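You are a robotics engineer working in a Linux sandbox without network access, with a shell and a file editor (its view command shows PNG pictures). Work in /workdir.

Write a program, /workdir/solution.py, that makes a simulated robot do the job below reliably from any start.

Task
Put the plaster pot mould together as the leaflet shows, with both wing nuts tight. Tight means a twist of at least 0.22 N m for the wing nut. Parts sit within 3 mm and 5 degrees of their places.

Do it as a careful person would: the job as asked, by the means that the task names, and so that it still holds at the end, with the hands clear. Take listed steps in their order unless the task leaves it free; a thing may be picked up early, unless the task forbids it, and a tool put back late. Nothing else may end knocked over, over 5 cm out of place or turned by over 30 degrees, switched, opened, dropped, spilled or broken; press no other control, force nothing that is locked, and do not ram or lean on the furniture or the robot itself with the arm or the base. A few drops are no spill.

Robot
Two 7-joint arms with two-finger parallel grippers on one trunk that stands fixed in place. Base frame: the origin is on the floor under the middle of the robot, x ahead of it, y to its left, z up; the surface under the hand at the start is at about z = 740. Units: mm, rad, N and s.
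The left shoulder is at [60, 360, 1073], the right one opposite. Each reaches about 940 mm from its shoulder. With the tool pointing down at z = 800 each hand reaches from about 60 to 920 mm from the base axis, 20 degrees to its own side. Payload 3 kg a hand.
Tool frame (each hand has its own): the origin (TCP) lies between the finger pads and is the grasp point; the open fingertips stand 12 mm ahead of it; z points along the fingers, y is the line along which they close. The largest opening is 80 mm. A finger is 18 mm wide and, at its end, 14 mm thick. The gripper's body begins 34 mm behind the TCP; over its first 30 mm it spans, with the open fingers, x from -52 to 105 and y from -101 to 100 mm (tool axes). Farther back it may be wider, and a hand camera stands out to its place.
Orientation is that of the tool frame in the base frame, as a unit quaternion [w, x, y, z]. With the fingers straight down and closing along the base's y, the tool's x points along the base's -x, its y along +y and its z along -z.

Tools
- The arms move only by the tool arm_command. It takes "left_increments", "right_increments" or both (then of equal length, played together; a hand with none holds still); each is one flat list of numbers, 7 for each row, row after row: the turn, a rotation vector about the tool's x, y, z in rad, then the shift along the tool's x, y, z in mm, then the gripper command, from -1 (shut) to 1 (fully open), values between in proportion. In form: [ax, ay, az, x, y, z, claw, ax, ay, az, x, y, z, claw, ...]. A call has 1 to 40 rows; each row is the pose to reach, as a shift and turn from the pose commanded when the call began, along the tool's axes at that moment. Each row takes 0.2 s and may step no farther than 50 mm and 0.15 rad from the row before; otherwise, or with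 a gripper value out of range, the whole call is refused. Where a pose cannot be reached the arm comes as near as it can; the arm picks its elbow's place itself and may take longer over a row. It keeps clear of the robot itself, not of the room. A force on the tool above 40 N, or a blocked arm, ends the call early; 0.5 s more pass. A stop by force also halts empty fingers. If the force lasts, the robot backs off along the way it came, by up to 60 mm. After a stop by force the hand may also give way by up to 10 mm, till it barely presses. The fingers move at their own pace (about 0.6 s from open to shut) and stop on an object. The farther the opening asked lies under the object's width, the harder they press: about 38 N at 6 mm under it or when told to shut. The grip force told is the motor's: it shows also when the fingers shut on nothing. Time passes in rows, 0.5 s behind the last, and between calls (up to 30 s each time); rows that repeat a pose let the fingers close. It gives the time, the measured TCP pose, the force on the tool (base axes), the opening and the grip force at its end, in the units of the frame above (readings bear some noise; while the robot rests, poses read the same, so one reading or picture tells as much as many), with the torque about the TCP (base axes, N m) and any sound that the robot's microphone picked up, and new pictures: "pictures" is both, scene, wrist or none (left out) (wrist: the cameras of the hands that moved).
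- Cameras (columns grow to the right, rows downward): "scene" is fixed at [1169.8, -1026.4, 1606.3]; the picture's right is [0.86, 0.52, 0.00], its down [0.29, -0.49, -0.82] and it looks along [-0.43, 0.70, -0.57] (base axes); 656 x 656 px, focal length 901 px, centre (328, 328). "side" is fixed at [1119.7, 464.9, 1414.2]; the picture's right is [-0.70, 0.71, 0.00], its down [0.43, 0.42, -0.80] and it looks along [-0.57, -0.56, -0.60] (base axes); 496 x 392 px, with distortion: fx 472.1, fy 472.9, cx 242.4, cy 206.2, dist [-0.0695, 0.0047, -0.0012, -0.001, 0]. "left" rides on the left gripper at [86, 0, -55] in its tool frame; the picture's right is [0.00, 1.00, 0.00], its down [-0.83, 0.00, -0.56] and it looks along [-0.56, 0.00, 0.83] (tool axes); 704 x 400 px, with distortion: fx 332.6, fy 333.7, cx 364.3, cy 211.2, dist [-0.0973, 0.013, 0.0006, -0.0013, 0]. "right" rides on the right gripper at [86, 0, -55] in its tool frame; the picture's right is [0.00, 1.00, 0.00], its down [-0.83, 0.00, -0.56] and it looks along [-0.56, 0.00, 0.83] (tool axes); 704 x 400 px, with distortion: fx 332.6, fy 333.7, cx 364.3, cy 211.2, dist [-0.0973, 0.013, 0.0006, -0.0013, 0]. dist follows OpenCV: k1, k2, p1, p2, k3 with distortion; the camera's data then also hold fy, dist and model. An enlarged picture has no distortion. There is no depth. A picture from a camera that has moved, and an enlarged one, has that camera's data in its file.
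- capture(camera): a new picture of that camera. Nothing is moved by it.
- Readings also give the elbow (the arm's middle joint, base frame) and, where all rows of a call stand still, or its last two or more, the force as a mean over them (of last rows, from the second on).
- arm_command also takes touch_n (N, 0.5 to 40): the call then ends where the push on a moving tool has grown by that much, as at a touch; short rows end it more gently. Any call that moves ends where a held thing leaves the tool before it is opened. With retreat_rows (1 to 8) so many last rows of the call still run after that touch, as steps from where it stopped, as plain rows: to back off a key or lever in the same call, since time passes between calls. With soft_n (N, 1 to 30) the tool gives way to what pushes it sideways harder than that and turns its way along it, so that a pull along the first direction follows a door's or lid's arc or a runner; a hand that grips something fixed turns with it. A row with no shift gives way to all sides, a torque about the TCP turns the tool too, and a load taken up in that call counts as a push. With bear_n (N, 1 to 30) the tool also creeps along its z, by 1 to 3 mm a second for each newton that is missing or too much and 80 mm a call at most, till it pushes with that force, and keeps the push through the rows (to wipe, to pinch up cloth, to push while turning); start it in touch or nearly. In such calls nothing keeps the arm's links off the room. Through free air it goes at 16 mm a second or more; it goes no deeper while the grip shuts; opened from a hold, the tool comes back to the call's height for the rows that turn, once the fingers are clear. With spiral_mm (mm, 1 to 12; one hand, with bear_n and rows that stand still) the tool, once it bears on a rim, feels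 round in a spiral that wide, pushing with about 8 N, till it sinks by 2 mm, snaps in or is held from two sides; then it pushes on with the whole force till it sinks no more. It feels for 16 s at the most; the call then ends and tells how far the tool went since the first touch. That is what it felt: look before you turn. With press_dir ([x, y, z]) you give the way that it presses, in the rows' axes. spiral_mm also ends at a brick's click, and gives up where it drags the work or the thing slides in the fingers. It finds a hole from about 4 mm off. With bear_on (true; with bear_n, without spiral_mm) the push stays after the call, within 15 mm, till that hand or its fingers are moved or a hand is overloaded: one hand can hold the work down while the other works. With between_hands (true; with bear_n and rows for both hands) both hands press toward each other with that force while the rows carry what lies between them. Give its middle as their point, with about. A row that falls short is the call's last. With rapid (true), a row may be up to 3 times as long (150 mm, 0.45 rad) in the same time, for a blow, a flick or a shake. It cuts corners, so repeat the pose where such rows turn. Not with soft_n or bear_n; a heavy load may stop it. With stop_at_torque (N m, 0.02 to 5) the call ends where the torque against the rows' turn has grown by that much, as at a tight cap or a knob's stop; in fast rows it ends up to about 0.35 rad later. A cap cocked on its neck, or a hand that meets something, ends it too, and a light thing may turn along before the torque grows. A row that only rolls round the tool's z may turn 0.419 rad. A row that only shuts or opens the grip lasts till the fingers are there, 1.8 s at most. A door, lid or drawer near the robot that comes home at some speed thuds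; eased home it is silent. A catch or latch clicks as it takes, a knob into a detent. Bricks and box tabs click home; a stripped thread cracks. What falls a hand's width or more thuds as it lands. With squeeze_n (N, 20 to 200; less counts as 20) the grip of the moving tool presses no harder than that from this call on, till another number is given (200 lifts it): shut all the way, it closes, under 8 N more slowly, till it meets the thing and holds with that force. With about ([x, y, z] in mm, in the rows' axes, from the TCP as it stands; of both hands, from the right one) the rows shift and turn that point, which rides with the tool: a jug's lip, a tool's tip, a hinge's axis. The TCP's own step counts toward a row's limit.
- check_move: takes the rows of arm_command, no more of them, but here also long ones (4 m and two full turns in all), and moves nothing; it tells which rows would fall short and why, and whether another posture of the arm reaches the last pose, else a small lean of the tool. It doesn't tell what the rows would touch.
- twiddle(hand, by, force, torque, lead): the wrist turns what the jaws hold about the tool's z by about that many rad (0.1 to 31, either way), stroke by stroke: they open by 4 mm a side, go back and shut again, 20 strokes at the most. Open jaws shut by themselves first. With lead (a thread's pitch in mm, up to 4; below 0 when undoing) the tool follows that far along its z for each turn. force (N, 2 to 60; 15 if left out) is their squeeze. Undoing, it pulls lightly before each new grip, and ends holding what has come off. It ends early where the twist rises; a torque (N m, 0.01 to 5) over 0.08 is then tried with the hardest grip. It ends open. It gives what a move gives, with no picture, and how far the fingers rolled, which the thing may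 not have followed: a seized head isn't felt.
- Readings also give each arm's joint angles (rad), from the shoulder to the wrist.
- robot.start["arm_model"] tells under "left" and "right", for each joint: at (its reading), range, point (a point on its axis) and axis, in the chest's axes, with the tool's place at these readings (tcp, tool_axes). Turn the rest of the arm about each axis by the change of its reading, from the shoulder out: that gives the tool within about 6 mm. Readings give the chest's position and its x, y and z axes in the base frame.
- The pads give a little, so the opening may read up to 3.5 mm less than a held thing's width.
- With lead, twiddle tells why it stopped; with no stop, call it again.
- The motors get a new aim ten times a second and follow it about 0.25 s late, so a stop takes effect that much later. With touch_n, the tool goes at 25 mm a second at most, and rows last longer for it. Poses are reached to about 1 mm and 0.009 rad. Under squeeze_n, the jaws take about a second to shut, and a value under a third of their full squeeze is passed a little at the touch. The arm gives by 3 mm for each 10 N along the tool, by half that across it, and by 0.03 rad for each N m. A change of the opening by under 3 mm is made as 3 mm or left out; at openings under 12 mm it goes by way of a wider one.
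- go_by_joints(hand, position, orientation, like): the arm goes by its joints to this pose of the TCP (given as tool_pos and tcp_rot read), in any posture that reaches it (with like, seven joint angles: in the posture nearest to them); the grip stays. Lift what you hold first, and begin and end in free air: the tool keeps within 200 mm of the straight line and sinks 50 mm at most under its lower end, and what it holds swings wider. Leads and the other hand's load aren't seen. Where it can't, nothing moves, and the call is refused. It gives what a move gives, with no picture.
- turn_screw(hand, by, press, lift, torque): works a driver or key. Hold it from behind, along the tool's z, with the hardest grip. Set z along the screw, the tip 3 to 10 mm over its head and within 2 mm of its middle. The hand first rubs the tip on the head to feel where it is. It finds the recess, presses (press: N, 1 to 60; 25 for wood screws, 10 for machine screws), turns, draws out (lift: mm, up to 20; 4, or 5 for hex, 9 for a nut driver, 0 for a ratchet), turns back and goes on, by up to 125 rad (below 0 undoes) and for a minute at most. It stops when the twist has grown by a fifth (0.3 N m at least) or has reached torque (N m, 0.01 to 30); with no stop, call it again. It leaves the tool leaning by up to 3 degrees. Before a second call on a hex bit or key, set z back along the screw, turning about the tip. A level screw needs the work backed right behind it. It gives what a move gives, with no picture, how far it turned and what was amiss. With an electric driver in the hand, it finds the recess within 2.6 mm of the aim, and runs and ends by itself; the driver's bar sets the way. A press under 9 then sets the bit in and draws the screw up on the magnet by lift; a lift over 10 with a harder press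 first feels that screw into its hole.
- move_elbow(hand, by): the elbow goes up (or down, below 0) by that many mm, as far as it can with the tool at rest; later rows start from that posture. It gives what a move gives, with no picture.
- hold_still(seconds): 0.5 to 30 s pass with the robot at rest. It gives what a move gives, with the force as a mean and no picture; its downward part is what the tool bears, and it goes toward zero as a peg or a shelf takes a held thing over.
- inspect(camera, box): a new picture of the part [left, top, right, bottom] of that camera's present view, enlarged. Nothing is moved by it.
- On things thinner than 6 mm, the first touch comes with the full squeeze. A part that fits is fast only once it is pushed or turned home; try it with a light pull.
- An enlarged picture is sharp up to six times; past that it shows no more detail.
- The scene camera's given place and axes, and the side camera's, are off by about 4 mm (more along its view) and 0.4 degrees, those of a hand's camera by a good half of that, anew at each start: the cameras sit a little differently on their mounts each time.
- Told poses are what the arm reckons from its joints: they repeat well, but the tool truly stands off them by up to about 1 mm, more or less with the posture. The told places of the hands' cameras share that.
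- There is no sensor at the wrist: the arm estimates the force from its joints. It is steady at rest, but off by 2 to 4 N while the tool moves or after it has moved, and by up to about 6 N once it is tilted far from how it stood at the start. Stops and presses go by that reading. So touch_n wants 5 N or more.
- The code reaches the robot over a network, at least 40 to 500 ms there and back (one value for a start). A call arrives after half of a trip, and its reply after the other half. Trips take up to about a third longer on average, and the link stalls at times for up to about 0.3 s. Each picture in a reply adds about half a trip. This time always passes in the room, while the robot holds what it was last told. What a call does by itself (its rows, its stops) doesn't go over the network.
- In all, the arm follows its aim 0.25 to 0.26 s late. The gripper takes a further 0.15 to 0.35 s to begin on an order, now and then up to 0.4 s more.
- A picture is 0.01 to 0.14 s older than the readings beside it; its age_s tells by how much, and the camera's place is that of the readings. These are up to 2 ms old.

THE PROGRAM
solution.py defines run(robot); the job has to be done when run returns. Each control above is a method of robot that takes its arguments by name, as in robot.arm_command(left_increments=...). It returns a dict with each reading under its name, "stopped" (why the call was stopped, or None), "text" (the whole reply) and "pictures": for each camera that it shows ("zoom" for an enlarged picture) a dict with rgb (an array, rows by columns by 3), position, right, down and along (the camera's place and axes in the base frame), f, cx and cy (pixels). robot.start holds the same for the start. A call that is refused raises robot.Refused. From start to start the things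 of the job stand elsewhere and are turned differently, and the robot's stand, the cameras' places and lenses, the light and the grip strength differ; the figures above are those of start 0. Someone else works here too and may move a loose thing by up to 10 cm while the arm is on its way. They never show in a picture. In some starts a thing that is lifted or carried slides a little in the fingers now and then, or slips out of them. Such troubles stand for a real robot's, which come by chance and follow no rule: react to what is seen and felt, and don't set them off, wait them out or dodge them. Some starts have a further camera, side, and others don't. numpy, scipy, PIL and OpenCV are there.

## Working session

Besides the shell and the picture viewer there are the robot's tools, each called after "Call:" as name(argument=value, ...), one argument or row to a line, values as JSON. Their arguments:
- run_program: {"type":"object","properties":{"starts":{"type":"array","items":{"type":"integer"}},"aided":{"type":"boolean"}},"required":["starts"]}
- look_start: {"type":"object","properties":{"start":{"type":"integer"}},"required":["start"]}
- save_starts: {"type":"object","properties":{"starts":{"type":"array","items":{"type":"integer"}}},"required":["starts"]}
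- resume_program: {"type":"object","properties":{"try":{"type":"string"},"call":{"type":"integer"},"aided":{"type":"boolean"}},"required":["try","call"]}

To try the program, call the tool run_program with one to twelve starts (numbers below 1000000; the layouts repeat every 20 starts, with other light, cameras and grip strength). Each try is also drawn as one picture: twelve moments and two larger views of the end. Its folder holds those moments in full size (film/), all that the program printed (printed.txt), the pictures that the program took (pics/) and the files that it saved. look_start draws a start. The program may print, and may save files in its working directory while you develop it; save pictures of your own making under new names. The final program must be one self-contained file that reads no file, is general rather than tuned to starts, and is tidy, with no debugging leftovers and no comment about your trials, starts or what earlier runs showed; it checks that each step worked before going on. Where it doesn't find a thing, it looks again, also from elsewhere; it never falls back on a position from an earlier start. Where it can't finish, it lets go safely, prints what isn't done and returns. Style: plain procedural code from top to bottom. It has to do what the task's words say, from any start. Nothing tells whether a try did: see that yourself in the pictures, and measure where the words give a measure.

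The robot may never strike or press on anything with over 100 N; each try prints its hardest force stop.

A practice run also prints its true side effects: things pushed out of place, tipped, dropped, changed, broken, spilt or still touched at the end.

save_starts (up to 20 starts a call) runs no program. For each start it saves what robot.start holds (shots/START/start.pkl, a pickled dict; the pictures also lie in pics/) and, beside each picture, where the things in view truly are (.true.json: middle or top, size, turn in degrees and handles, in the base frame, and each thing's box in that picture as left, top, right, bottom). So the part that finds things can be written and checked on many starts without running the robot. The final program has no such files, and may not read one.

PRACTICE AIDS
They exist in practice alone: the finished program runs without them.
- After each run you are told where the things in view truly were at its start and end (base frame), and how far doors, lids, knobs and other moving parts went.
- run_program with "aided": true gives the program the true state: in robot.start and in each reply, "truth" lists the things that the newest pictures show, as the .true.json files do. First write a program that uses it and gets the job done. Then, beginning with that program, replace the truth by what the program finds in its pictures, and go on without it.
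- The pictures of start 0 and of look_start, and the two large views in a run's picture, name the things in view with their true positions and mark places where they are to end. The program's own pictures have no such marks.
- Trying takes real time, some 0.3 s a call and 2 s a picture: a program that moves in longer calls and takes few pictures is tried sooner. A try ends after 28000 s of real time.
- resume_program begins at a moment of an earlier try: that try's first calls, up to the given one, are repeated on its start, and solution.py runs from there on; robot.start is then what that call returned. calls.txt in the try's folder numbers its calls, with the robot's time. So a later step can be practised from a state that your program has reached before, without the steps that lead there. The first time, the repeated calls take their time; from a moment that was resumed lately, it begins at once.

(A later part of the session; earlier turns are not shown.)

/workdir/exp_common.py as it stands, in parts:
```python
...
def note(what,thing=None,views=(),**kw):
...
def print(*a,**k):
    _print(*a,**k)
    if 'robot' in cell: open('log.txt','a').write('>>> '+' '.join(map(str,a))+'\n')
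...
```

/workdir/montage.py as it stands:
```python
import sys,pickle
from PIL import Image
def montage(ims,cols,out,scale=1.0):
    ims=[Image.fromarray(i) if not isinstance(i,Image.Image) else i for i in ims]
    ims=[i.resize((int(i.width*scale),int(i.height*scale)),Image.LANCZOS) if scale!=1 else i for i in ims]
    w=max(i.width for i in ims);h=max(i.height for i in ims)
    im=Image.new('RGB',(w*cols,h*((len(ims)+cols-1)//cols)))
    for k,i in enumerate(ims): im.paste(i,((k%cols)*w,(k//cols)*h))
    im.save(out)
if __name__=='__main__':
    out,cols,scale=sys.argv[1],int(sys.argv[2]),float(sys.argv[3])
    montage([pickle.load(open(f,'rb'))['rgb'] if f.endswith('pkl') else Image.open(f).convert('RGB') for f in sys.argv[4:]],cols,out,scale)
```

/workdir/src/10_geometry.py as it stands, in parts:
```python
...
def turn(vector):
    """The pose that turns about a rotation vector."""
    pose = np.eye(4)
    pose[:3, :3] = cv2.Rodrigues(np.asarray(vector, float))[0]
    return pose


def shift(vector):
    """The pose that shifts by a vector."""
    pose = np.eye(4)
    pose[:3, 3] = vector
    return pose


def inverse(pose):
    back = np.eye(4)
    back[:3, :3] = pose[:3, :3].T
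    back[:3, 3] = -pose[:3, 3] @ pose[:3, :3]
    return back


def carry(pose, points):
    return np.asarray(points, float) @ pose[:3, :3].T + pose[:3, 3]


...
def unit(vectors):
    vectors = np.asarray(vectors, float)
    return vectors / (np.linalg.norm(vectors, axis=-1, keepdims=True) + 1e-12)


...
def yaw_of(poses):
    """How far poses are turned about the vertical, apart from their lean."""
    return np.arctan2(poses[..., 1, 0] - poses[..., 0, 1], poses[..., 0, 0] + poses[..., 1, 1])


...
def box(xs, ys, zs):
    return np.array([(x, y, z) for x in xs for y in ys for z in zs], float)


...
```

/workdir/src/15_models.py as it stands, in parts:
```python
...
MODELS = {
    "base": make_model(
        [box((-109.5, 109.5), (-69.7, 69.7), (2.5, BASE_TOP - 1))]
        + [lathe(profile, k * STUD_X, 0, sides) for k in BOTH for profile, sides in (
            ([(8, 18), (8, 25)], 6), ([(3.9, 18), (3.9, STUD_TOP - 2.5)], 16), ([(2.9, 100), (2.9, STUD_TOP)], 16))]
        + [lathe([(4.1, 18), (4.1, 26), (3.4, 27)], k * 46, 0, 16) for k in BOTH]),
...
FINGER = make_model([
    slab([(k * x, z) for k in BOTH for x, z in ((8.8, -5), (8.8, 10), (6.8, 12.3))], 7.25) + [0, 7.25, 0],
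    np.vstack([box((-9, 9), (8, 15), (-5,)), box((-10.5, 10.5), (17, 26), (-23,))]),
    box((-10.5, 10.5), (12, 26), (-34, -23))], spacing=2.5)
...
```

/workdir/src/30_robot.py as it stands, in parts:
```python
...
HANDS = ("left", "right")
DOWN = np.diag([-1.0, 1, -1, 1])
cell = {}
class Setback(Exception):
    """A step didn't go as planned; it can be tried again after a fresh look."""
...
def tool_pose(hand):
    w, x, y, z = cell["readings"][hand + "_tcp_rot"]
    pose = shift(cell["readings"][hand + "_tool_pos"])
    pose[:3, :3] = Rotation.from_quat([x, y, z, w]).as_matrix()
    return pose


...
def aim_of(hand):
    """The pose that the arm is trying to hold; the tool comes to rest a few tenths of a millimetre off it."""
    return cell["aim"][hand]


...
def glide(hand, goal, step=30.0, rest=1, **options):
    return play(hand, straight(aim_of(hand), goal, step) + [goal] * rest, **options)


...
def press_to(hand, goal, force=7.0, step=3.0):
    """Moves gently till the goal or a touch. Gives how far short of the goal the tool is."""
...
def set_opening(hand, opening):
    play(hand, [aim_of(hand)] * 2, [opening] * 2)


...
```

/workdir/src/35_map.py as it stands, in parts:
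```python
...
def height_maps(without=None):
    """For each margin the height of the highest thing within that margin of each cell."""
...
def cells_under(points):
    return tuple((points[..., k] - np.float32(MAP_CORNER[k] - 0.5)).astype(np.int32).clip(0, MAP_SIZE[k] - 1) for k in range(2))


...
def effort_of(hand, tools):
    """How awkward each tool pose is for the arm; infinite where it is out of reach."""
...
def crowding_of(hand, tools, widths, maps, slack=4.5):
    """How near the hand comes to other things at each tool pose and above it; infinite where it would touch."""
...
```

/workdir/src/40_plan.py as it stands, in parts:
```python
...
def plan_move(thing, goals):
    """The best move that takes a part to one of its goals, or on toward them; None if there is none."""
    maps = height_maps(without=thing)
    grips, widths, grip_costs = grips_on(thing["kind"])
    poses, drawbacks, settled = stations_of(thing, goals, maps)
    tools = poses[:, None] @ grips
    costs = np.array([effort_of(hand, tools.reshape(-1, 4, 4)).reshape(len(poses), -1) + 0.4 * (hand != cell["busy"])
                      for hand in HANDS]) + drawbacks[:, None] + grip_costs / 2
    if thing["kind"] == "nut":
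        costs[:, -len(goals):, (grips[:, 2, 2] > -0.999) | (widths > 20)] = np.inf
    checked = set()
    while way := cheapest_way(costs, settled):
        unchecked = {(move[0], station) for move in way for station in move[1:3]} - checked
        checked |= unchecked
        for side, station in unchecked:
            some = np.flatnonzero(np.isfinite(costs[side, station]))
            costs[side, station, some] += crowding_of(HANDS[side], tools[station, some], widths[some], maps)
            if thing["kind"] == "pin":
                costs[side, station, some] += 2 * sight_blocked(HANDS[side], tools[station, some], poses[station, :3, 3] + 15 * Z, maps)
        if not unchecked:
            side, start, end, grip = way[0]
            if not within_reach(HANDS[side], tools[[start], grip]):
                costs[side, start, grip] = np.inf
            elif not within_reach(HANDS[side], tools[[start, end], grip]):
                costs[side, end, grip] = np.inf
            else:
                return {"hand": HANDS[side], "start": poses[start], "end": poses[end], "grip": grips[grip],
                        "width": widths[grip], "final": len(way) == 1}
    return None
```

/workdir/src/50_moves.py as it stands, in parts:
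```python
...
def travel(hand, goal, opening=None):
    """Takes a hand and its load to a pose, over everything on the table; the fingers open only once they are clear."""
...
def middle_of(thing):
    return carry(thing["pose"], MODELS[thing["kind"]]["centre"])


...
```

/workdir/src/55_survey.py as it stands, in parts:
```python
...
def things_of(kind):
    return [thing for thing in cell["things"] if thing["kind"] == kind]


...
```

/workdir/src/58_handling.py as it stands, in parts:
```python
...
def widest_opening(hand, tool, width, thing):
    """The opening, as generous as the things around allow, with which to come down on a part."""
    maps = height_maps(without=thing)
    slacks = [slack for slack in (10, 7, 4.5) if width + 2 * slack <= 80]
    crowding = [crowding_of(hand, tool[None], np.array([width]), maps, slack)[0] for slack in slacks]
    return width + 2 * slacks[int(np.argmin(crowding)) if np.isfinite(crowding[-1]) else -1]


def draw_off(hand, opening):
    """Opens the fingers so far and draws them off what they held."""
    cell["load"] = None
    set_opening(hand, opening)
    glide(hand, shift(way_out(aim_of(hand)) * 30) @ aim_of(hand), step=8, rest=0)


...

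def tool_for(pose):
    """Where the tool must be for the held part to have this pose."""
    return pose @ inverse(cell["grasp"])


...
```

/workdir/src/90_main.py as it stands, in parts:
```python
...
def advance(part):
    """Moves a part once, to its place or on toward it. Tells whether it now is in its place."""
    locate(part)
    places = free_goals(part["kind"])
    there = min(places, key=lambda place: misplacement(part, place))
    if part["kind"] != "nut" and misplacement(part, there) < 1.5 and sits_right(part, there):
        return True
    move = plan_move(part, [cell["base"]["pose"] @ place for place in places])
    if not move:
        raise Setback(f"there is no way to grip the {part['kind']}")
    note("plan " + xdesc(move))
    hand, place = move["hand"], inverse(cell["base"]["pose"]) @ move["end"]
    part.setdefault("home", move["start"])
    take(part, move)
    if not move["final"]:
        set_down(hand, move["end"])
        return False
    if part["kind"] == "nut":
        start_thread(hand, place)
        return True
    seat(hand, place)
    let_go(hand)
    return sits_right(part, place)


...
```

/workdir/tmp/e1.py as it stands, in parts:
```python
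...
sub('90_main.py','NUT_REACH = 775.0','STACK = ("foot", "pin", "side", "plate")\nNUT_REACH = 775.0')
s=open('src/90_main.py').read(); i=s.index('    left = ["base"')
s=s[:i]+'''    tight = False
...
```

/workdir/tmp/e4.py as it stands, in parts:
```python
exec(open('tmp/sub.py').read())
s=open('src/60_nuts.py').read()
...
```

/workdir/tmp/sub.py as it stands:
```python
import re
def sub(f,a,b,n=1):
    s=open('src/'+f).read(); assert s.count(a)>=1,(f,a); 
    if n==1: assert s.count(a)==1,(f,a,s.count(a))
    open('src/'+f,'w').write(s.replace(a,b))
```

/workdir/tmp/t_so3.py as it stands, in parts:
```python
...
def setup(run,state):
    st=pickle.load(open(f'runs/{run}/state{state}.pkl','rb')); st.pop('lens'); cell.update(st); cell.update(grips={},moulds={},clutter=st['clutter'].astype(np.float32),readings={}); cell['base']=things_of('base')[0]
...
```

```bash
cd /workdir && cat tmp/t_so3.py | head -30; cat offl.py; cat lg.sh; ls runs/039_start31 | grep -E "n13[0-9]|state1[3-4]" | head -30; tail -n 22 runs/039_start26/log.txt | cut -c1-200; grep -h "tighten p" runs/039_start2[0-3]/log.txt | awk '{for(i=1;i<=NF;i++) if($i=="stop") print $(i+1),$(i+3),$(i+5),$(i+7)}' | tr '\n' ';' | cut -c1-3000
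```

```text
exec(open('/workdir/offl.py').read())
def setup(run,state):
    st=pickle.load(open(f'runs/{run}/state{state}.pkl','rb')); st.pop('lens'); cell.update(st); cell.update(grips={},moulds={},clutter=st['clutter'].astype(np.float32),readings={}); cell['base']=things_of('base')[0]
def shake(model,pose,views,others,rounds=(30,20,10)):
    rng=np.random.default_rng(0); best=[fit(model,pose,views,2,others,LOOSE)]
    for count,wide in zip(rounds,(0.8,0.5,0.25)):
        best=sorted(best,key=lambda r:-r[1])[:3]
        for k in range(count):
            p=best[k%len(best[:3])][0]
            best.append(fit(model,turn_about(carry(p,model['centre']),rng.normal(0,wide/1.7,3))@p,views,4,others,(5,5,5,.3,.3,.3)))
        yield max(best,key=lambda r:r[1])
if __name__=='__main__':
  setup('026_start13','145'); os_=None
  import os; os.chdir('/workdir/tmp')
  for n in ('146','152','163'):
    views=[loadview(f) for f in sorted(glob.glob(f'/workdir/runs/026_start13/n{n}_*nut.pkl'))]
    nut=[t for t in things_of('nut') if 'place' not in t][0]; nut['pose']=views[0]['pose']
    t=time.time(); res=search('nut',views,apart_from(nut),middle_of(nut)[:2],(16,16),tries=6); print(n,'search %.1fs'%(time.time()-t),[(round(m,2),round(np.degrees(lean_of(p)))) for m,p in res])
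    t=time.time()
    for p,q in shake(MODELS['nut'],res[0][1],views,neighbours_of(nut)): print('  q %.2f'%q,carry(p,MODELS['nut']['centre']),'up',p[2,:3],'%.1fs'%(time.time()-t))
    for k,v in enumerate(views): xsave(f'so{n}_{k}',v,[(MODELS['nut'],p)])
"""offline helpers: load library, build things from truth"""
import glob,json,pickle,time,sys
src=''.join(open(f).read() for f in sorted(glob.glob('/workdir/src/*.py')))
exec(src); exec(open('/workdir/exp_common.py').read())
def load_truth(n):
    out={}
    for f in glob.glob(f'/workdir/shots/{n}/pics/*.true.json'):
        t=json.load(open(f)); t=t if isinstance(t,list) else t.get('things',t)
        for x in t: out[(x['name'],tuple(x['centre']))]=x
    return list(out.values())
def revive(p):
    v={**p,**{k:x for k,x in make_view({'rgb':p['rgb'],'f':0,'cx':0,'cy':0},None).items() if k in('smooth','tint')}}; v['blinds']=[(FINGER,b) for b in p['blinds']]; return v
def loadview(f): return revive(pickle.load(open(f,'rb')))
def load_survey(n):
    d=pickle.load(open(f'/workdir/surveys/{n}.pkl','rb')); cell['mount']=d['mount']
    return [revive(p) for p in d['views']],d['truth'],d['fixed']
#!/bin/bash
# lg.sh run start
grep -v "survey\|calibrate" runs/$1_start$2/log.txt | sed 's/ all \[.*//' | cut -c1-${3:-150}
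n130_0_nut.jpg
n130_0_nut.pkl
n130_1_nut.jpg
n130_1_nut.pkl
n132_0_nut.jpg
n132_0_nut.pkl
n132_1_nut.jpg
n132_1_nut.pkl
n133_0_nut.jpg
n133_0_nut.pkl
n133_1_nut.jpg
n133_1_nut.pkl
n135_0_base.jpg
n135_0_base.pkl
n135_1_base.jpg
n135_1_base.pkl
n136_0_nut.jpg
n136_0_nut.pkl
n136_1_nut.jpg
n136_1_nut.pkl
n137_0_nut.jpg
n137_0_nut.pkl
n137_1_nut.jpg
n137_1_nut.pkl
n139_0_base.jpg
n139_0_base.pkl
n139_1_base.jpg
n139_1_base.pkl
state134.pkl
state138.pkl
232 t974 close nut [ 602.76 -365.44 758.76] yaw 59.9 lean 72.5 shown 0.16
233 t1021 candidate nut [770.33 142.23 749.14] yaw 129.6 lean 97.8 merit 0.93
234 t1042 close nut [770.5 142.31 747.77] yaw 128.9 lean 97.1 shown 0.63
>>> Trying again: there is no way to grip the nut.
235 t1042 checkpoint screw_on calls 497
236 t1052 close base [648.53 134.14 740.05] yaw -166.6 lean 0.4 shown 0.84
237 t1062 close nut [770.81 142.94 748.7 ] yaw 128.3 lean 97.3 shown 0.63
>>> Trying again: there is no way to grip the nut.
238 t1062 checkpoint screw_on calls 505
239 t1072 close base [649.42 134.16 739.64] yaw -166.4 lean 0.5 shown 0.8
240 t1082 close nut [770.91 142.97 747.91] yaw 128.3 lean 97.1 shown 0.63
>>> Trying again: there is no way to grip the nut.
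241 t1082 checkpoint screw_on calls 513
242 t1092 close base [648.94 134.55 739.89] yaw -166.4 lean 0.5 shown 0.84
243 t1102 close nut [770.48 142.44 747.98] yaw 128.8 lean 97.1 shown 0.64
>>> Trying again: there is no way to grip the nut.
244 t1102 checkpoint screw_on calls 521
245 t1112 close base [648.89 134.36 739.81] yaw -166.5 lean 0.5 shown 0.84
246 t1122 close nut [770.8 142.85 748.71] yaw 128.2 lean 97.9 shown 0.62
>>> Trying again: there is no way to grip the nut.
>>> Stopped, because it went wrong too often.
>>> Not done: putting on a nut, tightening the wing nuts.
False 0.02 0.22 0.0;True 0.03 0.92 -0.0;False 0.06 1.13 -0.0;False 0.02 1.94 0.0;False 0.05 2.79 0.0;True 0.04 3.31 -0.0;False 0.17 3.42 -0.0;False 0.23 3.51 0.0;False 0.26 3.61 0.0;False 0.28 3.69 -0.0;False 0.28 3.76 0.0;False 0.35 3.82 -0.0;False 0.05 0.27 -0.0;False 0.03 1.12 0.0;False 0.03 1.96 -0.0;False 0.01 2.81 -0.0;True 0.08 3.39 0.0;True 0.42 3.39 0.0;False 0.15 0.2 -0.0;False 0.06 0.31 0.0;False 0.29 0.41 -0.0;False 0.24 0.49 -0.0;False 0.46 0.56 0.0;True 0.47 0.0 0.0;False 0.01 0.27 -0.0;False 0.04 1.15 -0.0;False 0.05 2.01 0.0;True 0.13 2.51 -0.0;False 0.23 2.62 -0.0;False 0.33 2.72 0.0;False 0.01 0.27 -0.0;False 0.02 1.13 0.0;False 0.02 2.0 0.0;False 0.02 2.88 -0.0;True -0.01 3.52 -0.01;False 0.2 3.64 -0.0;False 0.41 3.74 0.0;False 0.11 0.22 0.0;False 0.22 0.42 -0.0;False 0.2 0.6 0.0;False 0.36 0.71 -0.0;False 0.57 0.07 -0.0;False 0.03 0.2 0.0;False 0.03 1.02 0.0;False -0.01 1.86 0.0;False 0.03 2.68 0.0;False 0.1 3.47 -0.0;True 0.0 3.84 0.0;False 0.25 3.94 0.0;False 0.29 4.03 -0.0;False 0.3 4.11 -0.0;False 0.39 4.19 -0.0;False 0.02 0.21 0.0;False 0.04 1.02 -0.0;False 0.02 1.86 0.0;False 0.07 2.69 -0.0;True 0.09 3.13 -0.0;True 0.44 3.13 0.0;False 0.12 0.2 0.0;False 0.18 0.3 -0.0;False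 0.31 0.39 -0.0;False 0.31 0.47 0.0;False 0.29 0.55 0.0;False 0.45 0.61 0.0;False 0.73 -0.0 0.03;False 0.01 0.2 0.0;True 0.0 0.28 0.0;False 0.01 0.48 -0.0;True 0.04 0.57 0.0;False 0.06 0.78 0.0;True 0.04 0.85 -0.0;False 0.18 1.05 0.0;False 0.24 1.26 0.0;False 0.14 1.41 0.0;False 0.27 1.52 0.0;False 0.22 1.62 -0.0;False 0.39 1.71 0.0;False 0.04 0.23 0.0;False -0.1 1.11 0.0;False 0.02 1.93 -0.0;False 0.03 2.78 -0.0;False 0.03 3.59 0.0;False 0.03 4.4 0.0;True 0.07 4.64 0.0;True 0.28 4.64 0.03;False 0.75 4.64 0.05;False 0.31 0.2 -0.0;False 0.26 0.29 0.0;False 0.46 0.37 0.0;True 0.31 -0.0 0.03;False 0.47 -0.0 0.07;
```

```bash
cd /workdir && ls runs/039_start26 | grep -E "n234|state23"; python3 montage.py tmp/m.png 2 0.7 runs/039_start31/n133_0_nut.jpg runs/039_start31/n133_1_nut.jpg runs/039_start26/n234_0_nut.jpg runs/039_start26/n234_1_nut.jpg; grep -n "checkpoint" runs/039_start31/log.txt | tail -8; cat exp_k.py | head -30
```

```text
n234_0_nut.jpg
n234_0_nut.pkl
n234_1_nut.jpg
n234_1_nut.pkl
state235.pkl
state238.pkl
156:134 t501 checkpoint screw_on calls 258
161:138 t530 checkpoint screw_on calls 267
166:142 t553 checkpoint screw_on calls 275
171:146 t575 checkpoint screw_on calls 283
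176:150 t599 checkpoint screw_on calls 291
181:154 t623 checkpoint screw_on calls 299
186:158 t646 checkpoint screw_on calls 307
191:162 t668 checkpoint screw_on calls 315


def xbegin(robot):
    cell.update(robot=robot, readings=dict(robot.start), opening={hand: 80 for hand in HANDS}, busy="right", load=None,
                things=[], grips={}, moulds={}, tint={}, clutter=np.full(MAP_SIZE, 1015, np.float32), headroom=16)
    cell.update(mount={hand: told_mount(hand) for hand in HANDS}, aim={hand: tool_pose(hand) for hand in HANDS})
    survey(); locate(cell['base'])
def xwatch(truth): cell['truth']=truth

def run(robot):
    xbegin(robot)
    nut=min(things_of('nut'),key=lambda n:n['pose'][1,3]); locate(nut)
    move=plan_move(nut,[cell["base"]["pose"] @ place for place in free_goals('nut')]); hand=move['hand']
    take(nut,move); cell['load']=None
    ground=move['start'][2,3]; home=shift([*aim_of(hand)[:2,3],ground+14.8])@turn(Z*yaw_of(aim_of(hand)@DOWN))@DOWN
    V={'A':[24],'B':[20.5],'C':[15.5,19],'D':[15,24]}
    for k in range(56):
        v='ABCD'[k%4]
        settle_at(hand,shift(Z*3)@home); t=tool_pose(hand); g0=opening_of(hand)
        gs=[]
        for o in V[v]: set_opening(hand,o); gs.append((opening_of(hand),cell['readings'][hand+'_grip_force']))
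        guess=shift([*t[:2,3],ground])@turn(Z*yaw_of(t@DOWN))
        view=take_view(hand,carry(guess,MODELS['nut']['corners']),margin=8)
        pose,q=max((fit(MODELS['nut'],guess@turn(Z*a)@shift(X*x),[view],2.5,(),(3,3,1,.01,.01,.2)) for a in (0,-.3,.3) for x in (0,-3,3)),key=lambda r:r[1])
        rel=inverse(tool_pose(hand))@pose
        print(v,'g0',g0,gs,'rel',rel[:3,3],'yaw %.1f q %.2f'%(np.degrees(wrapped(yaw_of(pose)-yaw_of(guess))),q))
        if q<.4: break
        set_opening(hand,26)
        glide(hand,shift([*pose[:2,3],ground+14.8])@turn(Z*yaw_of(pose))@DOWN,step=3)
        set_opening(hand,0)
```

View /workdir/tmp/m.png

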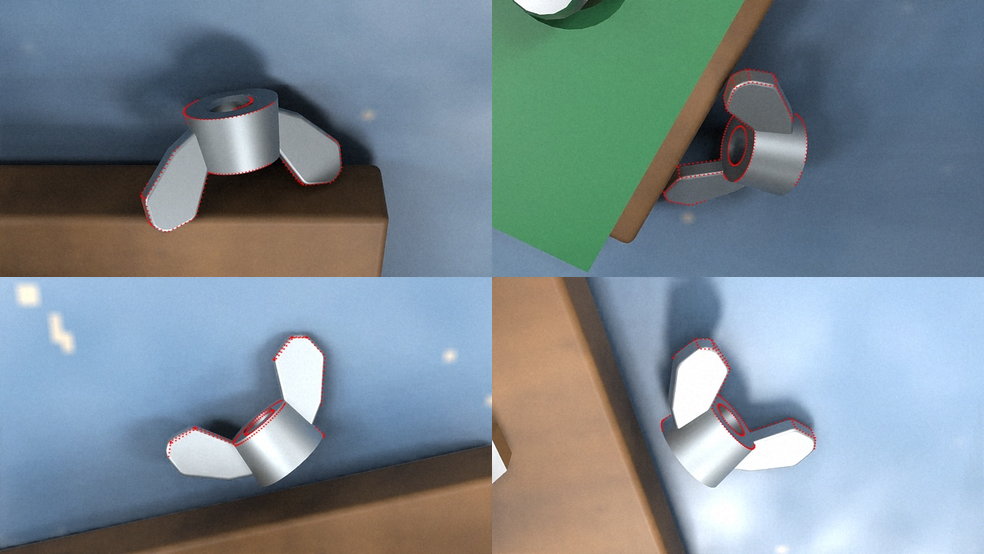

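```bash
cd /workdir && cp -r src old/src_ctx10 && python3 - <<'EOF'
exec(open('tmp/sub.py').read())
sub('src/40_plan.py','''                        "width": widths[grip], "final": len(way) == 1}
    return None
''','''                        "width": widths[grip], "final": len(way) == 1}
    return None


def plan_drag(thing):
    """The hand, tool pose, width and shift with which to drag a part into the open; None if there are none.

    A small part is pinched anyhow; a large one, for which the width is 0, goes under the tips of the shut fingers.
    """
    maps, skin = height_maps(without=thing), carry(thing["pose"], MODELS[thing["kind"]]["skin"])
    ground, small = skin[:, 2].min(), MODELS[thing["kind"]]["radius"] < 30
    room = ndimage.distance_transform_edt(maps[0] < ground + 4).clip(0, 70)
    ways = [turn(Z * heading)[:3, 0] * length for heading in np.arange(16) * np.pi / 8 for length in (35, 70)]
    way = max(ways, key=lambda way: sum(room[cells_under(skin + share * way)].mean() for share in (0.3, 0.6, 1))
              - 0.5 * np.linalg.norm((middle_of(thing) + way)[:2] - [600, 0]))
    tools, widths, drawbacks = [], [], []
    for yaw, pitch, offset in box(np.arange(24) * np.pi / 12, (-0.5, -0.25, 0, 0.3, 0.6, 0.9), (0, 4, 8)):
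        spot = middle_of(thing) + offset * unit(way)
        tool = turn(Z * yaw) @ DOWN @ turn(Y * pitch)
        tip = [*spot[:2], ground + 1.5 if small else skin[:, 2].max()]
        tools.append(shift(tip - 10 * tool[:3, 2] * [1, 1, 0] - Z * carry(tool, FINGER["corners"])[:, 2].min()) @ tool)
        widths.append(2 * np.abs((skin - spot) @ tool[:3, 1]).max() * small)
        drawbacks.append(offset / 4)
    tools, widths = np.array(tools), np.array(widths)
    costs = np.array([effort_of(hand, tools) + drawbacks + crowding_of(hand, tools, widths, maps)
                      + crowding_of(hand, shift(way + 2 * Z) @ tools, widths, maps) for hand in HANDS])
    for side, best in zip(*np.unravel_index(np.argsort(costs, axis=None)[:8], costs.shape)):
        if np.isfinite(costs[side, best]) and within_reach(HANDS[side], [tools[best]]):
            return HANDS[side], tools[best], widths[best], way
    return None
''')
sub('src/58_handling.py','''def tool_for(pose):''','''def drag_clear(part):
    """Drags a part that offers no grip where it lies into the open."""
    drag = plan_drag(part)
    if not drag:
        raise Setback(f"there is no way to get at the {part['kind']}")
    hand, tool, width, way = drag
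    opening = width and widest_opening(hand, tool, width, part)
    travel(hand, shift(Z * 35) @ tool, opening)
    press_to(hand, tool if width else shift(-Z * 20) @ tool, step=4)
    start = aim_of(hand)
    if width:
        set_opening(hand, 0)
        glide(hand, shift(way + 2 * Z) @ start, step=5, touch_n=12)
    else:
        glide(hand, shift(way) @ start, step=4, bear_n=8, press_dir=[float(n) for n in -start[2, :3]])
    note("dragged", hand=hand, width=width, way=way, by=(tool_pose(hand) - start)[:3, 3])
    part["pose"] = shift((tool_pose(hand) - start)[:3, 3] * [1, 1, 0]) @ part["pose"]
    draw_off(hand, opening)


def tool_for(pose):''')
sub('src/90_main.py','''    if not move:
        raise Setback(f"there is no way to grip the {part['kind']}")
''','''    if not move:
        drag_clear(part)
        return False
''')
sub('src/90_main.py','''    if not move:
        raise Setback(f"there is no way to take the {part['kind']} off")
''','''    if not move:
        drag_clear(part)
        return False
''')
EOF
cat > tmp/t_drag.py <<'EOF'
exec(open('/workdir/tmp/t_so3.py').read().split("def shake")[0])
def within_reach(hand,tools): return True
for run,state,kind in (('039_start31','134','nut'),('039_start26','235','nut'),('031_start3','077','side')):
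    setup(run,state)
    for th in things_of(kind):
        if 'place' in th: continue
        t=time.time(); d=plan_drag(th)
        print(run,middle_of(th),'rel',carry(inverse(cell['base']['pose']),middle_of(th)),'%.1fs'%(time.time()-t))
        if d: print('   ',d[0],d[1][:3,3],'z',d[1][:3,2],'x',d[1][:3,0],'w',d[2],'way',d[3])
EOF
OMP_NUM_THREADS=1 python3 tmp/t_drag.py; grep -n "" runs/031_start3/log.txt | sed -n '70,95p' | cut -c1-160
```

```text
70:60 t274 touch p [661. 48.6 799.1] F [-1.9 -1.2 6.6] Tz 0.10 gap 10.3 off [-0.23 -0.35 0.14]
71:   TRUE t282 pin-1 (665.0, 39.0, 785.0, 0) rel [-24.1  -0.6  45.9]
72:61 t287 refit pin [664.58 39.45 768.42] yaw -69.3 lean 1.0 q 0.54 by [-0.34 1.43 -1.11] all [0.54]
73:62 t287 mould base [642.31 30.66 738.58] yaw -159.6 lean 0.2 q 0.76 by [-0.46 0.82 -0.47]
74:63 t287 sits pin [664.58 39.45 768.42] yaw -69.3 lean 1.0 off [-0.44 -0.14 -0.4 ] share 0.24
75:64 t287 checkpoint advance calls 142
76:65 t296 close side [551.83 216.38 748.61] yaw 124.7 lean 10.8 shown 0.85
77:66 t296 plan l w29 g[ 0. 14. 38.] pitch -11>-0 roll 0.2>-1.5 FINAL [642. 31. 781.] lean 0
78:67 t299 refit side [551.79 216.21 749.99] yaw 124.7 lean 10.6 q 0.79 by [-0.03 -0.17 -0.94] all [0.79]
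79:68 t306 gripped p [532.7 207.1 786.1] F [-0.6 0.3 1.8] Tz -0.06 gap 28.9 short 0.48 width 29.0
80:   TRUE t312 side-1 (636.0, 48.0, 881.0, 0) rel [  0.2 -18.3 142.4]
81:69 t312 refit side [640.92 35.2 853.72] yaw 20.6 lean 0.2 q 0.84 by [-0.29 0.36 -0.86] all [0.84 0.31 0.84 0.26 0.27 0.84 0.14 0.15 0.29 0.18]
82:70 t312 mould base [642.8 30.77 738.92] yaw -159.6 lean 0.1 q 0.84 by [0.49 0.11 0.34]
83:   TRUE t315 side-1 (636.0, 47.0, 822.0, 0) rel [  0.6 -17.5  83.1]
84:71 t315 refit side [641.05 34.15 795.02] yaw 20.1 lean 0.2 q 0.78 by [0.02 0. 0.01] all [0.78 0.32 0.78 0.22 0.3 0.78 0.19 0.14 0.28 0.19]
85:72 t315 mould base [642.39 30.37 738.92] yaw -159.5 lean 0.0 q 0.89 by [-0.41 -0.4 0. ]
86:73 t320 touch p [637.7 43.9 820.9] F [-0.8 0.9 4.8] Tz -0.15 gap 28.9 off [ 0.63 -0.18 0.1 ]
87:   TRUE t326 side-1 (638.0, 43.0, 808.0, 0) rel [ -0.3 -13.3  69.1]
88:74 t330 refit side [642.99 30.31 780.4 ] yaw 20.6 lean 0.1 q 0.79 by [ 0. 0.12 -0.62] all [0.79]
89:75 t330 mould base [642.63 30.67 738.19] yaw -159.5 lean 0.1 q 0.77 by [ 0.25 0.29 -0.73]
90:76 t330 sits side [642.99 30.31 780.4 ] yaw 20.6 lean 0.1 off [ 0.18 -0.49 0.21] share 0.27
91:77 t330 checkpoint advance calls 170
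92:78 t338 close side [ 622.13 -198.25 748.02] yaw 46.7 lean 0.0 shown 0.8
93:79 t344 unreachable right [626.82 1.57 824.45]
94:80 t344 unreachable right [627.83 1.95 824.52]
95:81 t344 plan l w14 g[24. 22. 44.] pitch -0>0 roll -0.8>1.7 FINAL [643. 31. 780.] lean 0Traceback (most recent call last):
  File "<stdin>", line 2, in <module>
  File "<string>", line 3, in sub
FileNotFoundError: [Errno 2] No such file or directory: 'src/src/40_plan.py'
Traceback (most recent call last):
  File "/workdir/tmp/t_drag.py", line 7, in <module>
    t=time.time(); d=plan_drag(th)
                     ^^^^^^^^^
NameError: name 'plan_drag' is not defined
```

```bash
cd /workdir && cat tmp/sub.py; python3 - <<'EOF'
exec(open('tmp/sub.py').read())
sub('40_plan.py','''                        "width": widths[grip], "final": len(way) == 1}
    return None
''','''                        "width": widths[grip], "final": len(way) == 1}
    return None


def plan_drag(thing):
    """The hand, tool pose, width and shift with which to drag a part into the open; None if there are none.

    A small part is pinched anyhow; a large one, for which the width is 0, goes under the tips of the shut fingers.
    """
    maps, skin = height_maps(without=thing), carry(thing["pose"], MODELS[thing["kind"]]["skin"])
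    ground, small = skin[:, 2].min(), MODELS[thing["kind"]]["radius"] < 30
    room = ndimage.distance_transform_edt(maps[0] < ground + 4).clip(0, 70)
    ways = [turn(Z * heading)[:3, 0] * length for heading in np.arange(16) * np.pi / 8 for length in (35, 70)]
    way = max(ways, key=lambda way: sum(room[cells_under(skin + share * way)].mean() for share in (0.3, 0.6, 1))
              - 0.5 * np.linalg.norm((middle_of(thing) + way)[:2] - [600, 0]))
    tools, widths, drawbacks = [], [], []
    for yaw, pitch, offset in box(np.arange(24) * np.pi / 12, (-0.5, -0.25, 0, 0.3, 0.6, 0.9), (0, 4, 8)):
        spot = middle_of(thing) + offset * unit(way)
        tool = turn(Z * yaw) @ DOWN @ turn(Y * pitch)
        tip = [*spot[:2], ground + 1.5 if small else skin[:, 2].max()]
        tools.append(shift(tip - 10 * tool[:3, 2] * [1, 1, 0] - Z * carry(tool, FINGER["corners"])[:, 2].min()) @ tool)
        widths.append(2 * np.abs((skin - spot) @ tool[:3, 1]).max() * small)
        drawbacks.append(offset / 4)
    tools, widths = np.array(tools), np.array(widths)
    costs = np.array([effort_of(hand, tools) + drawbacks + crowding_of(hand, tools, widths, maps)
                      + crowding_of(hand, shift(way + 2 * Z) @ tools, widths, maps) for hand in HANDS])
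    for side, best in zip(*np.unravel_index(np.argsort(costs, axis=None)[:8], costs.shape)):
        if np.isfinite(costs[side, best]) and within_reach(HANDS[side], [tools[best]]):
            return HANDS[side], tools[best], widths[best], way
    return None
''')
sub('58_handling.py','''def tool_for(pose):''','''def drag_clear(part):
    """Drags a part that offers no grip where it lies into the open."""
    drag = plan_drag(part)
    if not drag:
        raise Setback(f"there is no way to get at the {part['kind']}")
    hand, tool, width, way = drag
    opening = width and widest_opening(hand, tool, width, part)
    travel(hand, shift(Z * 35) @ tool, opening)
    press_to(hand, tool if width else shift(-Z * 20) @ tool, step=4)
    start = aim_of(hand)
    if width:
        set_opening(hand, 0)
        glide(hand, shift(way + 2 * Z) @ start, step=5, touch_n=12)
    else:
        glide(hand, shift(way) @ start, step=4, bear_n=8, press_dir=[float(n) for n in -start[2, :3]])
    note("dragged", hand=hand, width=width, way=way, by=(tool_pose(hand) - start)[:3, 3])
    part["pose"] = shift((tool_pose(hand) - start)[:3, 3] * [1, 1, 0]) @ part["pose"]
    draw_off(hand, opening)


def tool_for(pose):''')
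sub('90_main.py','''    if not move:
        raise Setback(f"there is no way to grip the {part['kind']}")
''','''    if not move:
        drag_clear(part)
        return False
''')
sub('90_main.py','''    if not move:
        raise Setback(f"there is no way to take the {part['kind']} off")
''','''    if not move:
        drag_clear(part)
        return False
''')
EOF
OMP_NUM_THREADS=1 python3 tmp/t_drag.py; grep -n "" runs/031_start3/log.txt | sed -n '96,125p' | cut -c1-160; ls runs/031_start3/state*; ls runs | tail -12
```

```text
import re
def sub(f,a,b,n=1):
    s=open('src/'+f).read(); assert s.count(a)>=1,(f,a); 
    if n==1: assert s.count(a)==1,(f,a,s.count(a))
    open('src/'+f,'w').write(s.replace(a,b))
039_start31 [508.5   11.33 752.74] rel [120.49 -39.07  13.55] 1.3s
    left [503.61   8.51 755.49] z [ 0.49  0.28 -0.83] x [0.71 0.41 0.56] w 42.86645464698968 way [-49.5 -49.5   0. ]
039_start31 [ 652.72 -315.7   760.07] rel [159.83 316.19  20.52] 0.9s
    right [ 652.72 -315.7   762.72] z [ 0.  0. -1.] x [-0.5  -0.87  0.  ] w 42.76234016725165 way [-49.5  49.5   0. ]
039_start26 [778.79 149.41 748.07] rel [-129.98   15.57    9.18] 1.1s
031_start3 [ 611.22 -188.09  774.66] rel [106.21 193.84  36.28] 1.1s
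    right [ 611.22 -188.09  813.08] z [ 0.  0. -1.] x [-0.97  0.26  0.  ] w 0.0 way [ 0. 70.  0.]
96:82 t350 refit side [ 622.54 -197.95 748.49] yaw 46.6 lean 0.2 q 0.8 by [ 0.41 0.29 -0.92] all [0.8]
97:83 t357 gripped p [ 623.5 -165.2 794.2] F [-0.5 -0.1 3.2] Tz 0.01 gap 13.7 short 0.6 width 14.5
98:   TRUE t363 side+1 (650.0, 14.0, 882.0, 1) rel [ -0.9  18.3 143.8]
99:84 t363 refit side [644.74 27.36 854.29] yaw -158.3 lean 1.1 q 0.76 by [-0.33 0.25 -1.05] all [0.76 0.33 0.76 0.22 0.28 0.76 0.3 0.22 0.25 0.32]
100:85 t363 mould base [642.66 30.27 738.69] yaw -159.4 lean 0.2 q 0.82 by [ 0.03 -0.4 0.51]
101:   TRUE t366 side+1 (649.0, 13.0, 822.0, 0) rel [ 0.2 18.1 83.4]
102:86 t366 refit side [643.44 26.73 794.45] yaw -159.0 lean 0.2 q 0.8 by [-0.09 -0.03 0.02] all [0.8 0.31 0.8 0.28 0.18 0.8 0.35 0.17 0.25 0.35]
103:87 t366 mould base [642.86 30.52 738.71] yaw -159.7 lean 0.3 q 0.64 by [0.2 0.26 0.02]
104:88 t369 touch p [627.7 -0.2 826.9] F [-2.4 0.5 5.6] Tz 0.12 gap 13.5 off [ 0.38 -0.48 0.23]
105:   TRUE t378 pin+1 (619.0, 25.0, 788.0, 83) rel [24.2 -3.3 49.3]
106:   TRUE t378 side+1 (647.0, 18.0, 808.0, 0) rel [ 0.4 12.9 69.4]
107:89 t382 refit side [641.69 31.55 780.62] yaw -159.9 lean 0.2 q 0.75 by [-1.56 1.7 -0.32] all [0.75]
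108:90 t382 mould base [641.15 31.94 738.85] yaw -159.7 lean 0.2 q 0.38 by [-1.71 1.41 0.14]
109:91 t382 sits side [641.69 31.55 780.62] yaw -159.9 lean 0.2 off [-0.27 0.48 -0.23] share 0.22
110:92 t382 checkpoint advance calls 200
111:93 t395 close plate [ 721.68 -221.69 760.86] yaw 88.6 lean 0.1 shown 0.85
112:94 t395 plan r w58 g[ 0. 0. 14.] pitch 0>0 roll -0.6>1.0 FINAL [641. 32. 827.] lean 0
113:95 t398 refit plate [ 722.02 -221.72 760.56] yaw 88.7 lean 0.1 q 0.88 by [ 0.34 -0.03 -0.9 ] all [0.88]
114:96 t404 gripped p [ 721.4 -221.3 776.3] F [-0.9 0.2 0.9] Tz 0.02 gap 57.8 short 0.74 width 58
115:97 t409 refit plate [619.11 88.35 870.84] yaw 20.5 lean 0.2 q 0.83 by [-0.31 0.55 -0.02] all [0.83 0.26 0.83 0.13 0.23 0.83 0.15 0.18 0.25 0.19]
116:98 t409 mould base [641.65 32.36 739.83] yaw -159.3 lean 0.1 q 0.69 by [0.5 0.42 0.99]
117:   TRUE t412 plate (642.0, 32.0, 865.0, 0) rel [ -0.3   0.6 125.2]
118:99 t412 refit plate [641.41 32.37 858.02] yaw 20.4 lean 0.2 q 0.83 by [-0. 0.02 -0.02] all [0.83 0.27 0.83 0.14 0.16 0.83 0.14 0.19 0.25 0.19]
119:100 t412 mould base [641.38 31.59 739.99] yaw -159.5 lean 0.0 q 0.62 by [-0.27 -0.76 0.16]
120:101 t418 touch p [642.1 32.2 843.5] F [-0.8 1.5 3.1] Tz -0.03 gap 57.8 off [ 0.24 0.39 -0.27]
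121:   TRUE t424 plate (642.0, 32.0, 834.0, 5) rel [-0.7 -0.2 94. ]
122:102 t429 refit plate [641.25 31.88 827.22] yaw 20.5 lean 4.8 q 0.86 by [-0.36 -0.09 -0.49] all [0.86]
123:103 t429 mould base [641.1 31.84 739.45] yaw -159.4 lean 0.1 q 0.7 by [-0.29 0.25 -0.55]
124:104 t429 sits plate [641.25 31.88 827.22] yaw 20.5 lean 4.8 off [ 0.06 -0.13 -0.22] share 1.19
125:105 t429 checkpoint advance calls 227
runs/031_start3/state016.pkl
runs/031_start3/state029.pkl
runs/031_start3/state042.pkl
runs/031_start3/state047.pkl
runs/031_start3/state064.pkl
runs/031_start3/state077.pkl
runs/031_start3/state092.pkl
runs/031_start3/state105.pkl
runs/031_start3/state121.pkl
runs/031_start3/state158.pkl
runs/031_start3/state168.pkl
runs/031_start3/state178.pkl
runs/031_start3/state183.pkl
runs/031_start3/state212.pkl
runs/031_start3/state224.pkl
039_start26
039_start29
039_start31
039_start32
039_start33
039_start35
039_start37
040_start21
041_start21
042_start35
043_start24
043_start35
```

```bash
cd /workdir && python3 - <<'EOF'
exec(open('tmp/sub.py').read())
sub('40_plan.py','''    for yaw, pitch, offset in box(np.arange(24) * np.pi / 12, (-0.5, -0.25, 0, 0.3, 0.6, 0.9), (0, 4, 8)):
        spot = middle_of(thing) + offset * unit(way)
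        tool = turn(Z * yaw) @ DOWN @ turn(Y * pitch)
        tip = [*spot[:2], ground + 1.5 if small else skin[:, 2].max()]
        tools.append(shift(tip - 10 * tool[:3, 2] * [1, 1, 0] - Z * carry(tool, FINGER["corners"])[:, 2].min()) @ tool)
        widths.append(2 * np.abs((skin - spot) @ tool[:3, 1]).max() * small)
        drawbacks.append(offset / 4)
''','''    for yaw, pitch, offset in box(np.arange(24) * np.pi / 12, (-0.45, -0.2, 0, 0.25, 0.5, 0.8), range(-18, 19, 6)):
        local = carry(turn(-Z * yaw), skin - middle_of(thing))
        if (np.abs(local[:, 0] - offset) < 5).any():
            tool = turn(Z * yaw) @ shift(X * offset) @ DOWN @ turn(Y * pitch) @ shift(-Z * 8)
            height = (ground + 1.5 if small else skin[:, 2].max()) - carry(tool, FINGER["corners"])[:, 2].min()
            tools.append(shift([*middle_of(thing)[:2], height]) @ tool)
            widths.append(2 * np.abs(local[:, 1]).max() * small)
            drawbacks.append(abs(offset) / 3)
''')
EOF
cat >> tmp/t_drag.py <<'EOF'
for s in ('121','158','168','178'):
    setup('031_start3',s)
    for th in things_of('side'):
        if 'place' in th: continue
        t=time.time(); d=plan_drag(th)
        print(s,middle_of(th),'rel',carry(inverse(cell['base']['pose']),middle_of(th)),'%.1fs'%(time.time()-t))
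        if d: print('   ',d[0],d[1][:3,3],'z',d[1][:3,2],'x',d[1][:3,0],'w',d[2],'way',d[3])
EOF
OMP_NUM_THREADS=1 python3 tmp/t_drag.py; for r in 032 033 034 035; do ls -d runs/${r}_*; done; grep -l "no way to" runs/*/log.txt
```

```text
039_start31 [508.5   11.33 752.74] rel [120.49 -39.07  13.55] 1.4s
    left [503.53   8.46 754.95] z [ 0.62  0.36 -0.7 ] x [0.6  0.35 0.72] w 42.86645464698967 way [-49.5 -49.5   0. ]
039_start31 [ 652.72 -315.7   760.07] rel [159.83 316.19  20.52] 1.0s
    right [ 652.72 -315.7   762.72] z [ 0.  0. -1.] x [-0.97  0.26  0.  ] w 19.197743269685883 way [-49.5  49.5   0. ]
039_start26 [778.79 149.41 748.07] rel [-129.98   15.57    9.18] 1.1s
031_start3 [ 611.22 -188.09  774.66] rel [106.21 193.84  36.28] 1.1s
    right [ 611.22 -188.09  813.08] z [ 0.  0. -1.] x [-0.5  -0.87  0.  ] w 0.0 way [ 0. 70.  0.]
runs/032_start3
runs/033_start3
runs/034_start13
runs/035_start3
runs/024_start2/log.txt
runs/035_start3/log.txt
runs/039_start26/log.txt
runs/039_start31/log.txt
```

```bash
cd /workdir && grep -n "checkpoint\|no way\|close side" runs/035_start3/log.txt | head -30 | cut -c1-150; cat > tmp/t_drag2.py <<'EOF'
exec(open('/workdir/tmp/t_so3.py').read().split("def shake")[0])
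setup('039_start26','235')
th=[t for t in things_of('nut') if 'place' not in t][0]
maps=height_maps(without=th); skin=carry(th['pose'],MODELS['nut']['skin']); ground=skin[:,2].min()
B=cell['base']['pose']; print(B[:3,3],np.degrees(yaw_of(B)),[(t['kind'],middle_of(t).round()) for t in cell['things']])
for yaw in np.arange(24)*np.pi/12:
  row=[]
  for pitch in (-0.45,-.2,0,.25,.5):
    best=''
    for offset in range(-18,19,6):
        local = carry(turn(-Z * yaw), skin - middle_of(th))
        if not (np.abs(local[:, 0] - offset) < 5).any(): best+=' '; continue
        tool = turn(Z * yaw) @ shift(X * offset) @ DOWN @ turn(Y * pitch) @ shift(-Z * 8)
        height = ground + 1.5 - carry(tool, FINGER["corners"])[:, 2].min()
        T=(shift([*middle_of(th)[:2], height]) @ tool)[None]; w=np.array([2*np.abs(local[:,1]).max()])
        e=np.isfinite(effort_of('left',T)[0]); c=np.isfinite(crowding_of('left',T,w,maps)[0])
        best+='#' if e and c else 'e' if e else 'c' if c else '.'
    row.append(best)
  print('%4.0f'%np.degrees(yaw),' | '.join(row))
EOF
OMP_NUM_THREADS=1 python3 tmp/t_drag2.py
```

```text
1:201 t373 checkpoint check_mould calls 172
10:205 t380 close side [643. 29.71 781.37] yaw 20.4 lean 0.2 shown 0.18
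11:206 t380 close side [643. 29.71 781.37] yaw -159.6 lean 0.2 shown 0.83
13:208 t384 close side [642.83 30.05 781.35] yaw 20.4 lean 0.2 shown 0.2
16:211 t399 close side [643.05 30.18 781.45] yaw 20.5 lean 0.3 shown 0.18
18:213 t402 close side [643.2 30.06 781.52] yaw 20.5 lean 0.3 shown 0.18
21:215 t414 checkpoint advance calls 195
22:216 t421 close side [609.02 85.46 784.31] yaw 20.3 lean 95.3 shown 0.34
23:217 t421 close side [608.23 87.1 784.59] yaw 20.2 lean 98.9 shown 0.34
25:219 t451 close side [667.66 124.55 767.48] yaw 13.6 lean 90.0 shown 0.87
26:>>> Trying again: there is no way to grip the side.
27:220 t451 checkpoint advance calls 209
29:222 t471 close side [667.62 124.51 767.72] yaw 13.5 lean 90.0 shown 0.87
30:>>> Trying again: there is no way to grip the side.
31:223 t471 checkpoint advance calls 217
33:225 t490 close side [667.66 124.29 767.27] yaw 13.7 lean 90.1 shown 0.87
34:>>> Trying again: there is no way to grip the side.
35:226 t490 checkpoint advance calls 225
37:228 t509 close side [667.83 124.44 767.45] yaw 13.7 lean 90.1 shown 0.87
38:>>> Trying again: there is no way to grip the side.
39:229 t509 checkpoint advance calls 233
41:231 t528 close side [667.44 124.55 767.44] yaw 13.6 lean 90.0 shown 0.86
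42:>>> Trying again: there is no way to grip the side.
43:232 t528 checkpoint advance calls 241
45:234 t548 close side [667.58 124.46 767.4 ] yaw 13.6 lean 90.1 shown 0.87
46:>>> Trying again: there is no way to grip the side.
47:235 t548 checkpoint advance calls 249
49:237 t566 close side [667.71 123.97 767.22] yaw 13.6 lean 90.1 shown 0.87
50:>>> Trying again: there is no way to grip the side.
51:238 t566 checkpoint advance calls 257
[648.73 134.17 739.55] -166.47944093478418 [('rail board', array([ 709., -110.,  750.])), ('block board', array([709., 403., 751.])), ('base', array([649., 134., 795.])), ('plate', array([649., 134., 834.])), ('leaflet', array([956., 208., 872.])), ('foot', array([649., 134., 773.])), ('side', array([652., 120., 807.])), ('side', array([646., 148., 807.])), ('pin', array([626., 128., 785.])), ('pin', array([672., 140., 785.])), ('nut', array([572., 115., 852.])), ('nut', array([779., 149., 748.]))]
   0 eeeeeee | eeeeeee | eeeeeee | e...... | .....cc
  15 eeeeeee | eeeeeee | eeeeeee | ee..... | ......c
  30  eeeeee |  eeeeee |  eeeeee |  eee... |  ...cc.
  45  eeeee  |  eeeee  |  eeeee  |  eeeee  |  ..... 
  60 ....... | eeeeeee | eeeeeee | eeeeeee | eeeee..
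  75 ....... | ...eeee | eeeeeee | eeeeeee | eeeeeee
  90 ....... | ....... | ....... | eeeeeee | eeeeeee
 105 ....... | ....... | ....... | ....... | .......
 120 ....... | ....... | ....... | ....... | .......
 135 ....... | ....... | ....... | ....... | .......
 150 ....... | ....eee | eeeeee. | ....... | .......
 165 ....... | ....eee | eeeeeee | eeeeeee | eeeeeee
 180 ....... | ....eee | eeeeeee | eeeeeee | eeeeeee
 195 ....... | ...eeee | eeeeeee | eeeeeee | eeeeeee
 210 ......  | ..eeee  | eeeeee  | eeeeee  | eeeeee 
 225  .....  |  eeeee  |  eeeee  |  eeeee  |  eeeee 
 240 eeeeeee | eeeeeee | eeeeeee | eeeeeee | eeeeeee
 255 eeeeeee | eeeeeee | eeeeeee | eeeeeee | eeeeeee
 270 eeeeeee | eeeeeee | eeeeeee | eeeeeee | eee....
 285 eeeeeee | eeeeeee | eeeeeee | eeeeee. | .......
 300 eeeeeee | eeeeeee | eeeeeee | eee.... | .......
 315 eeeeeee | eeeeeee | eeeeeee | ee..... | .......
 330 eeeeeee | eeeeeee | eeeeeee | e...... | .......
 345 eeeeeee | eeeeeee | eeeeeee | e...... | ......c
```

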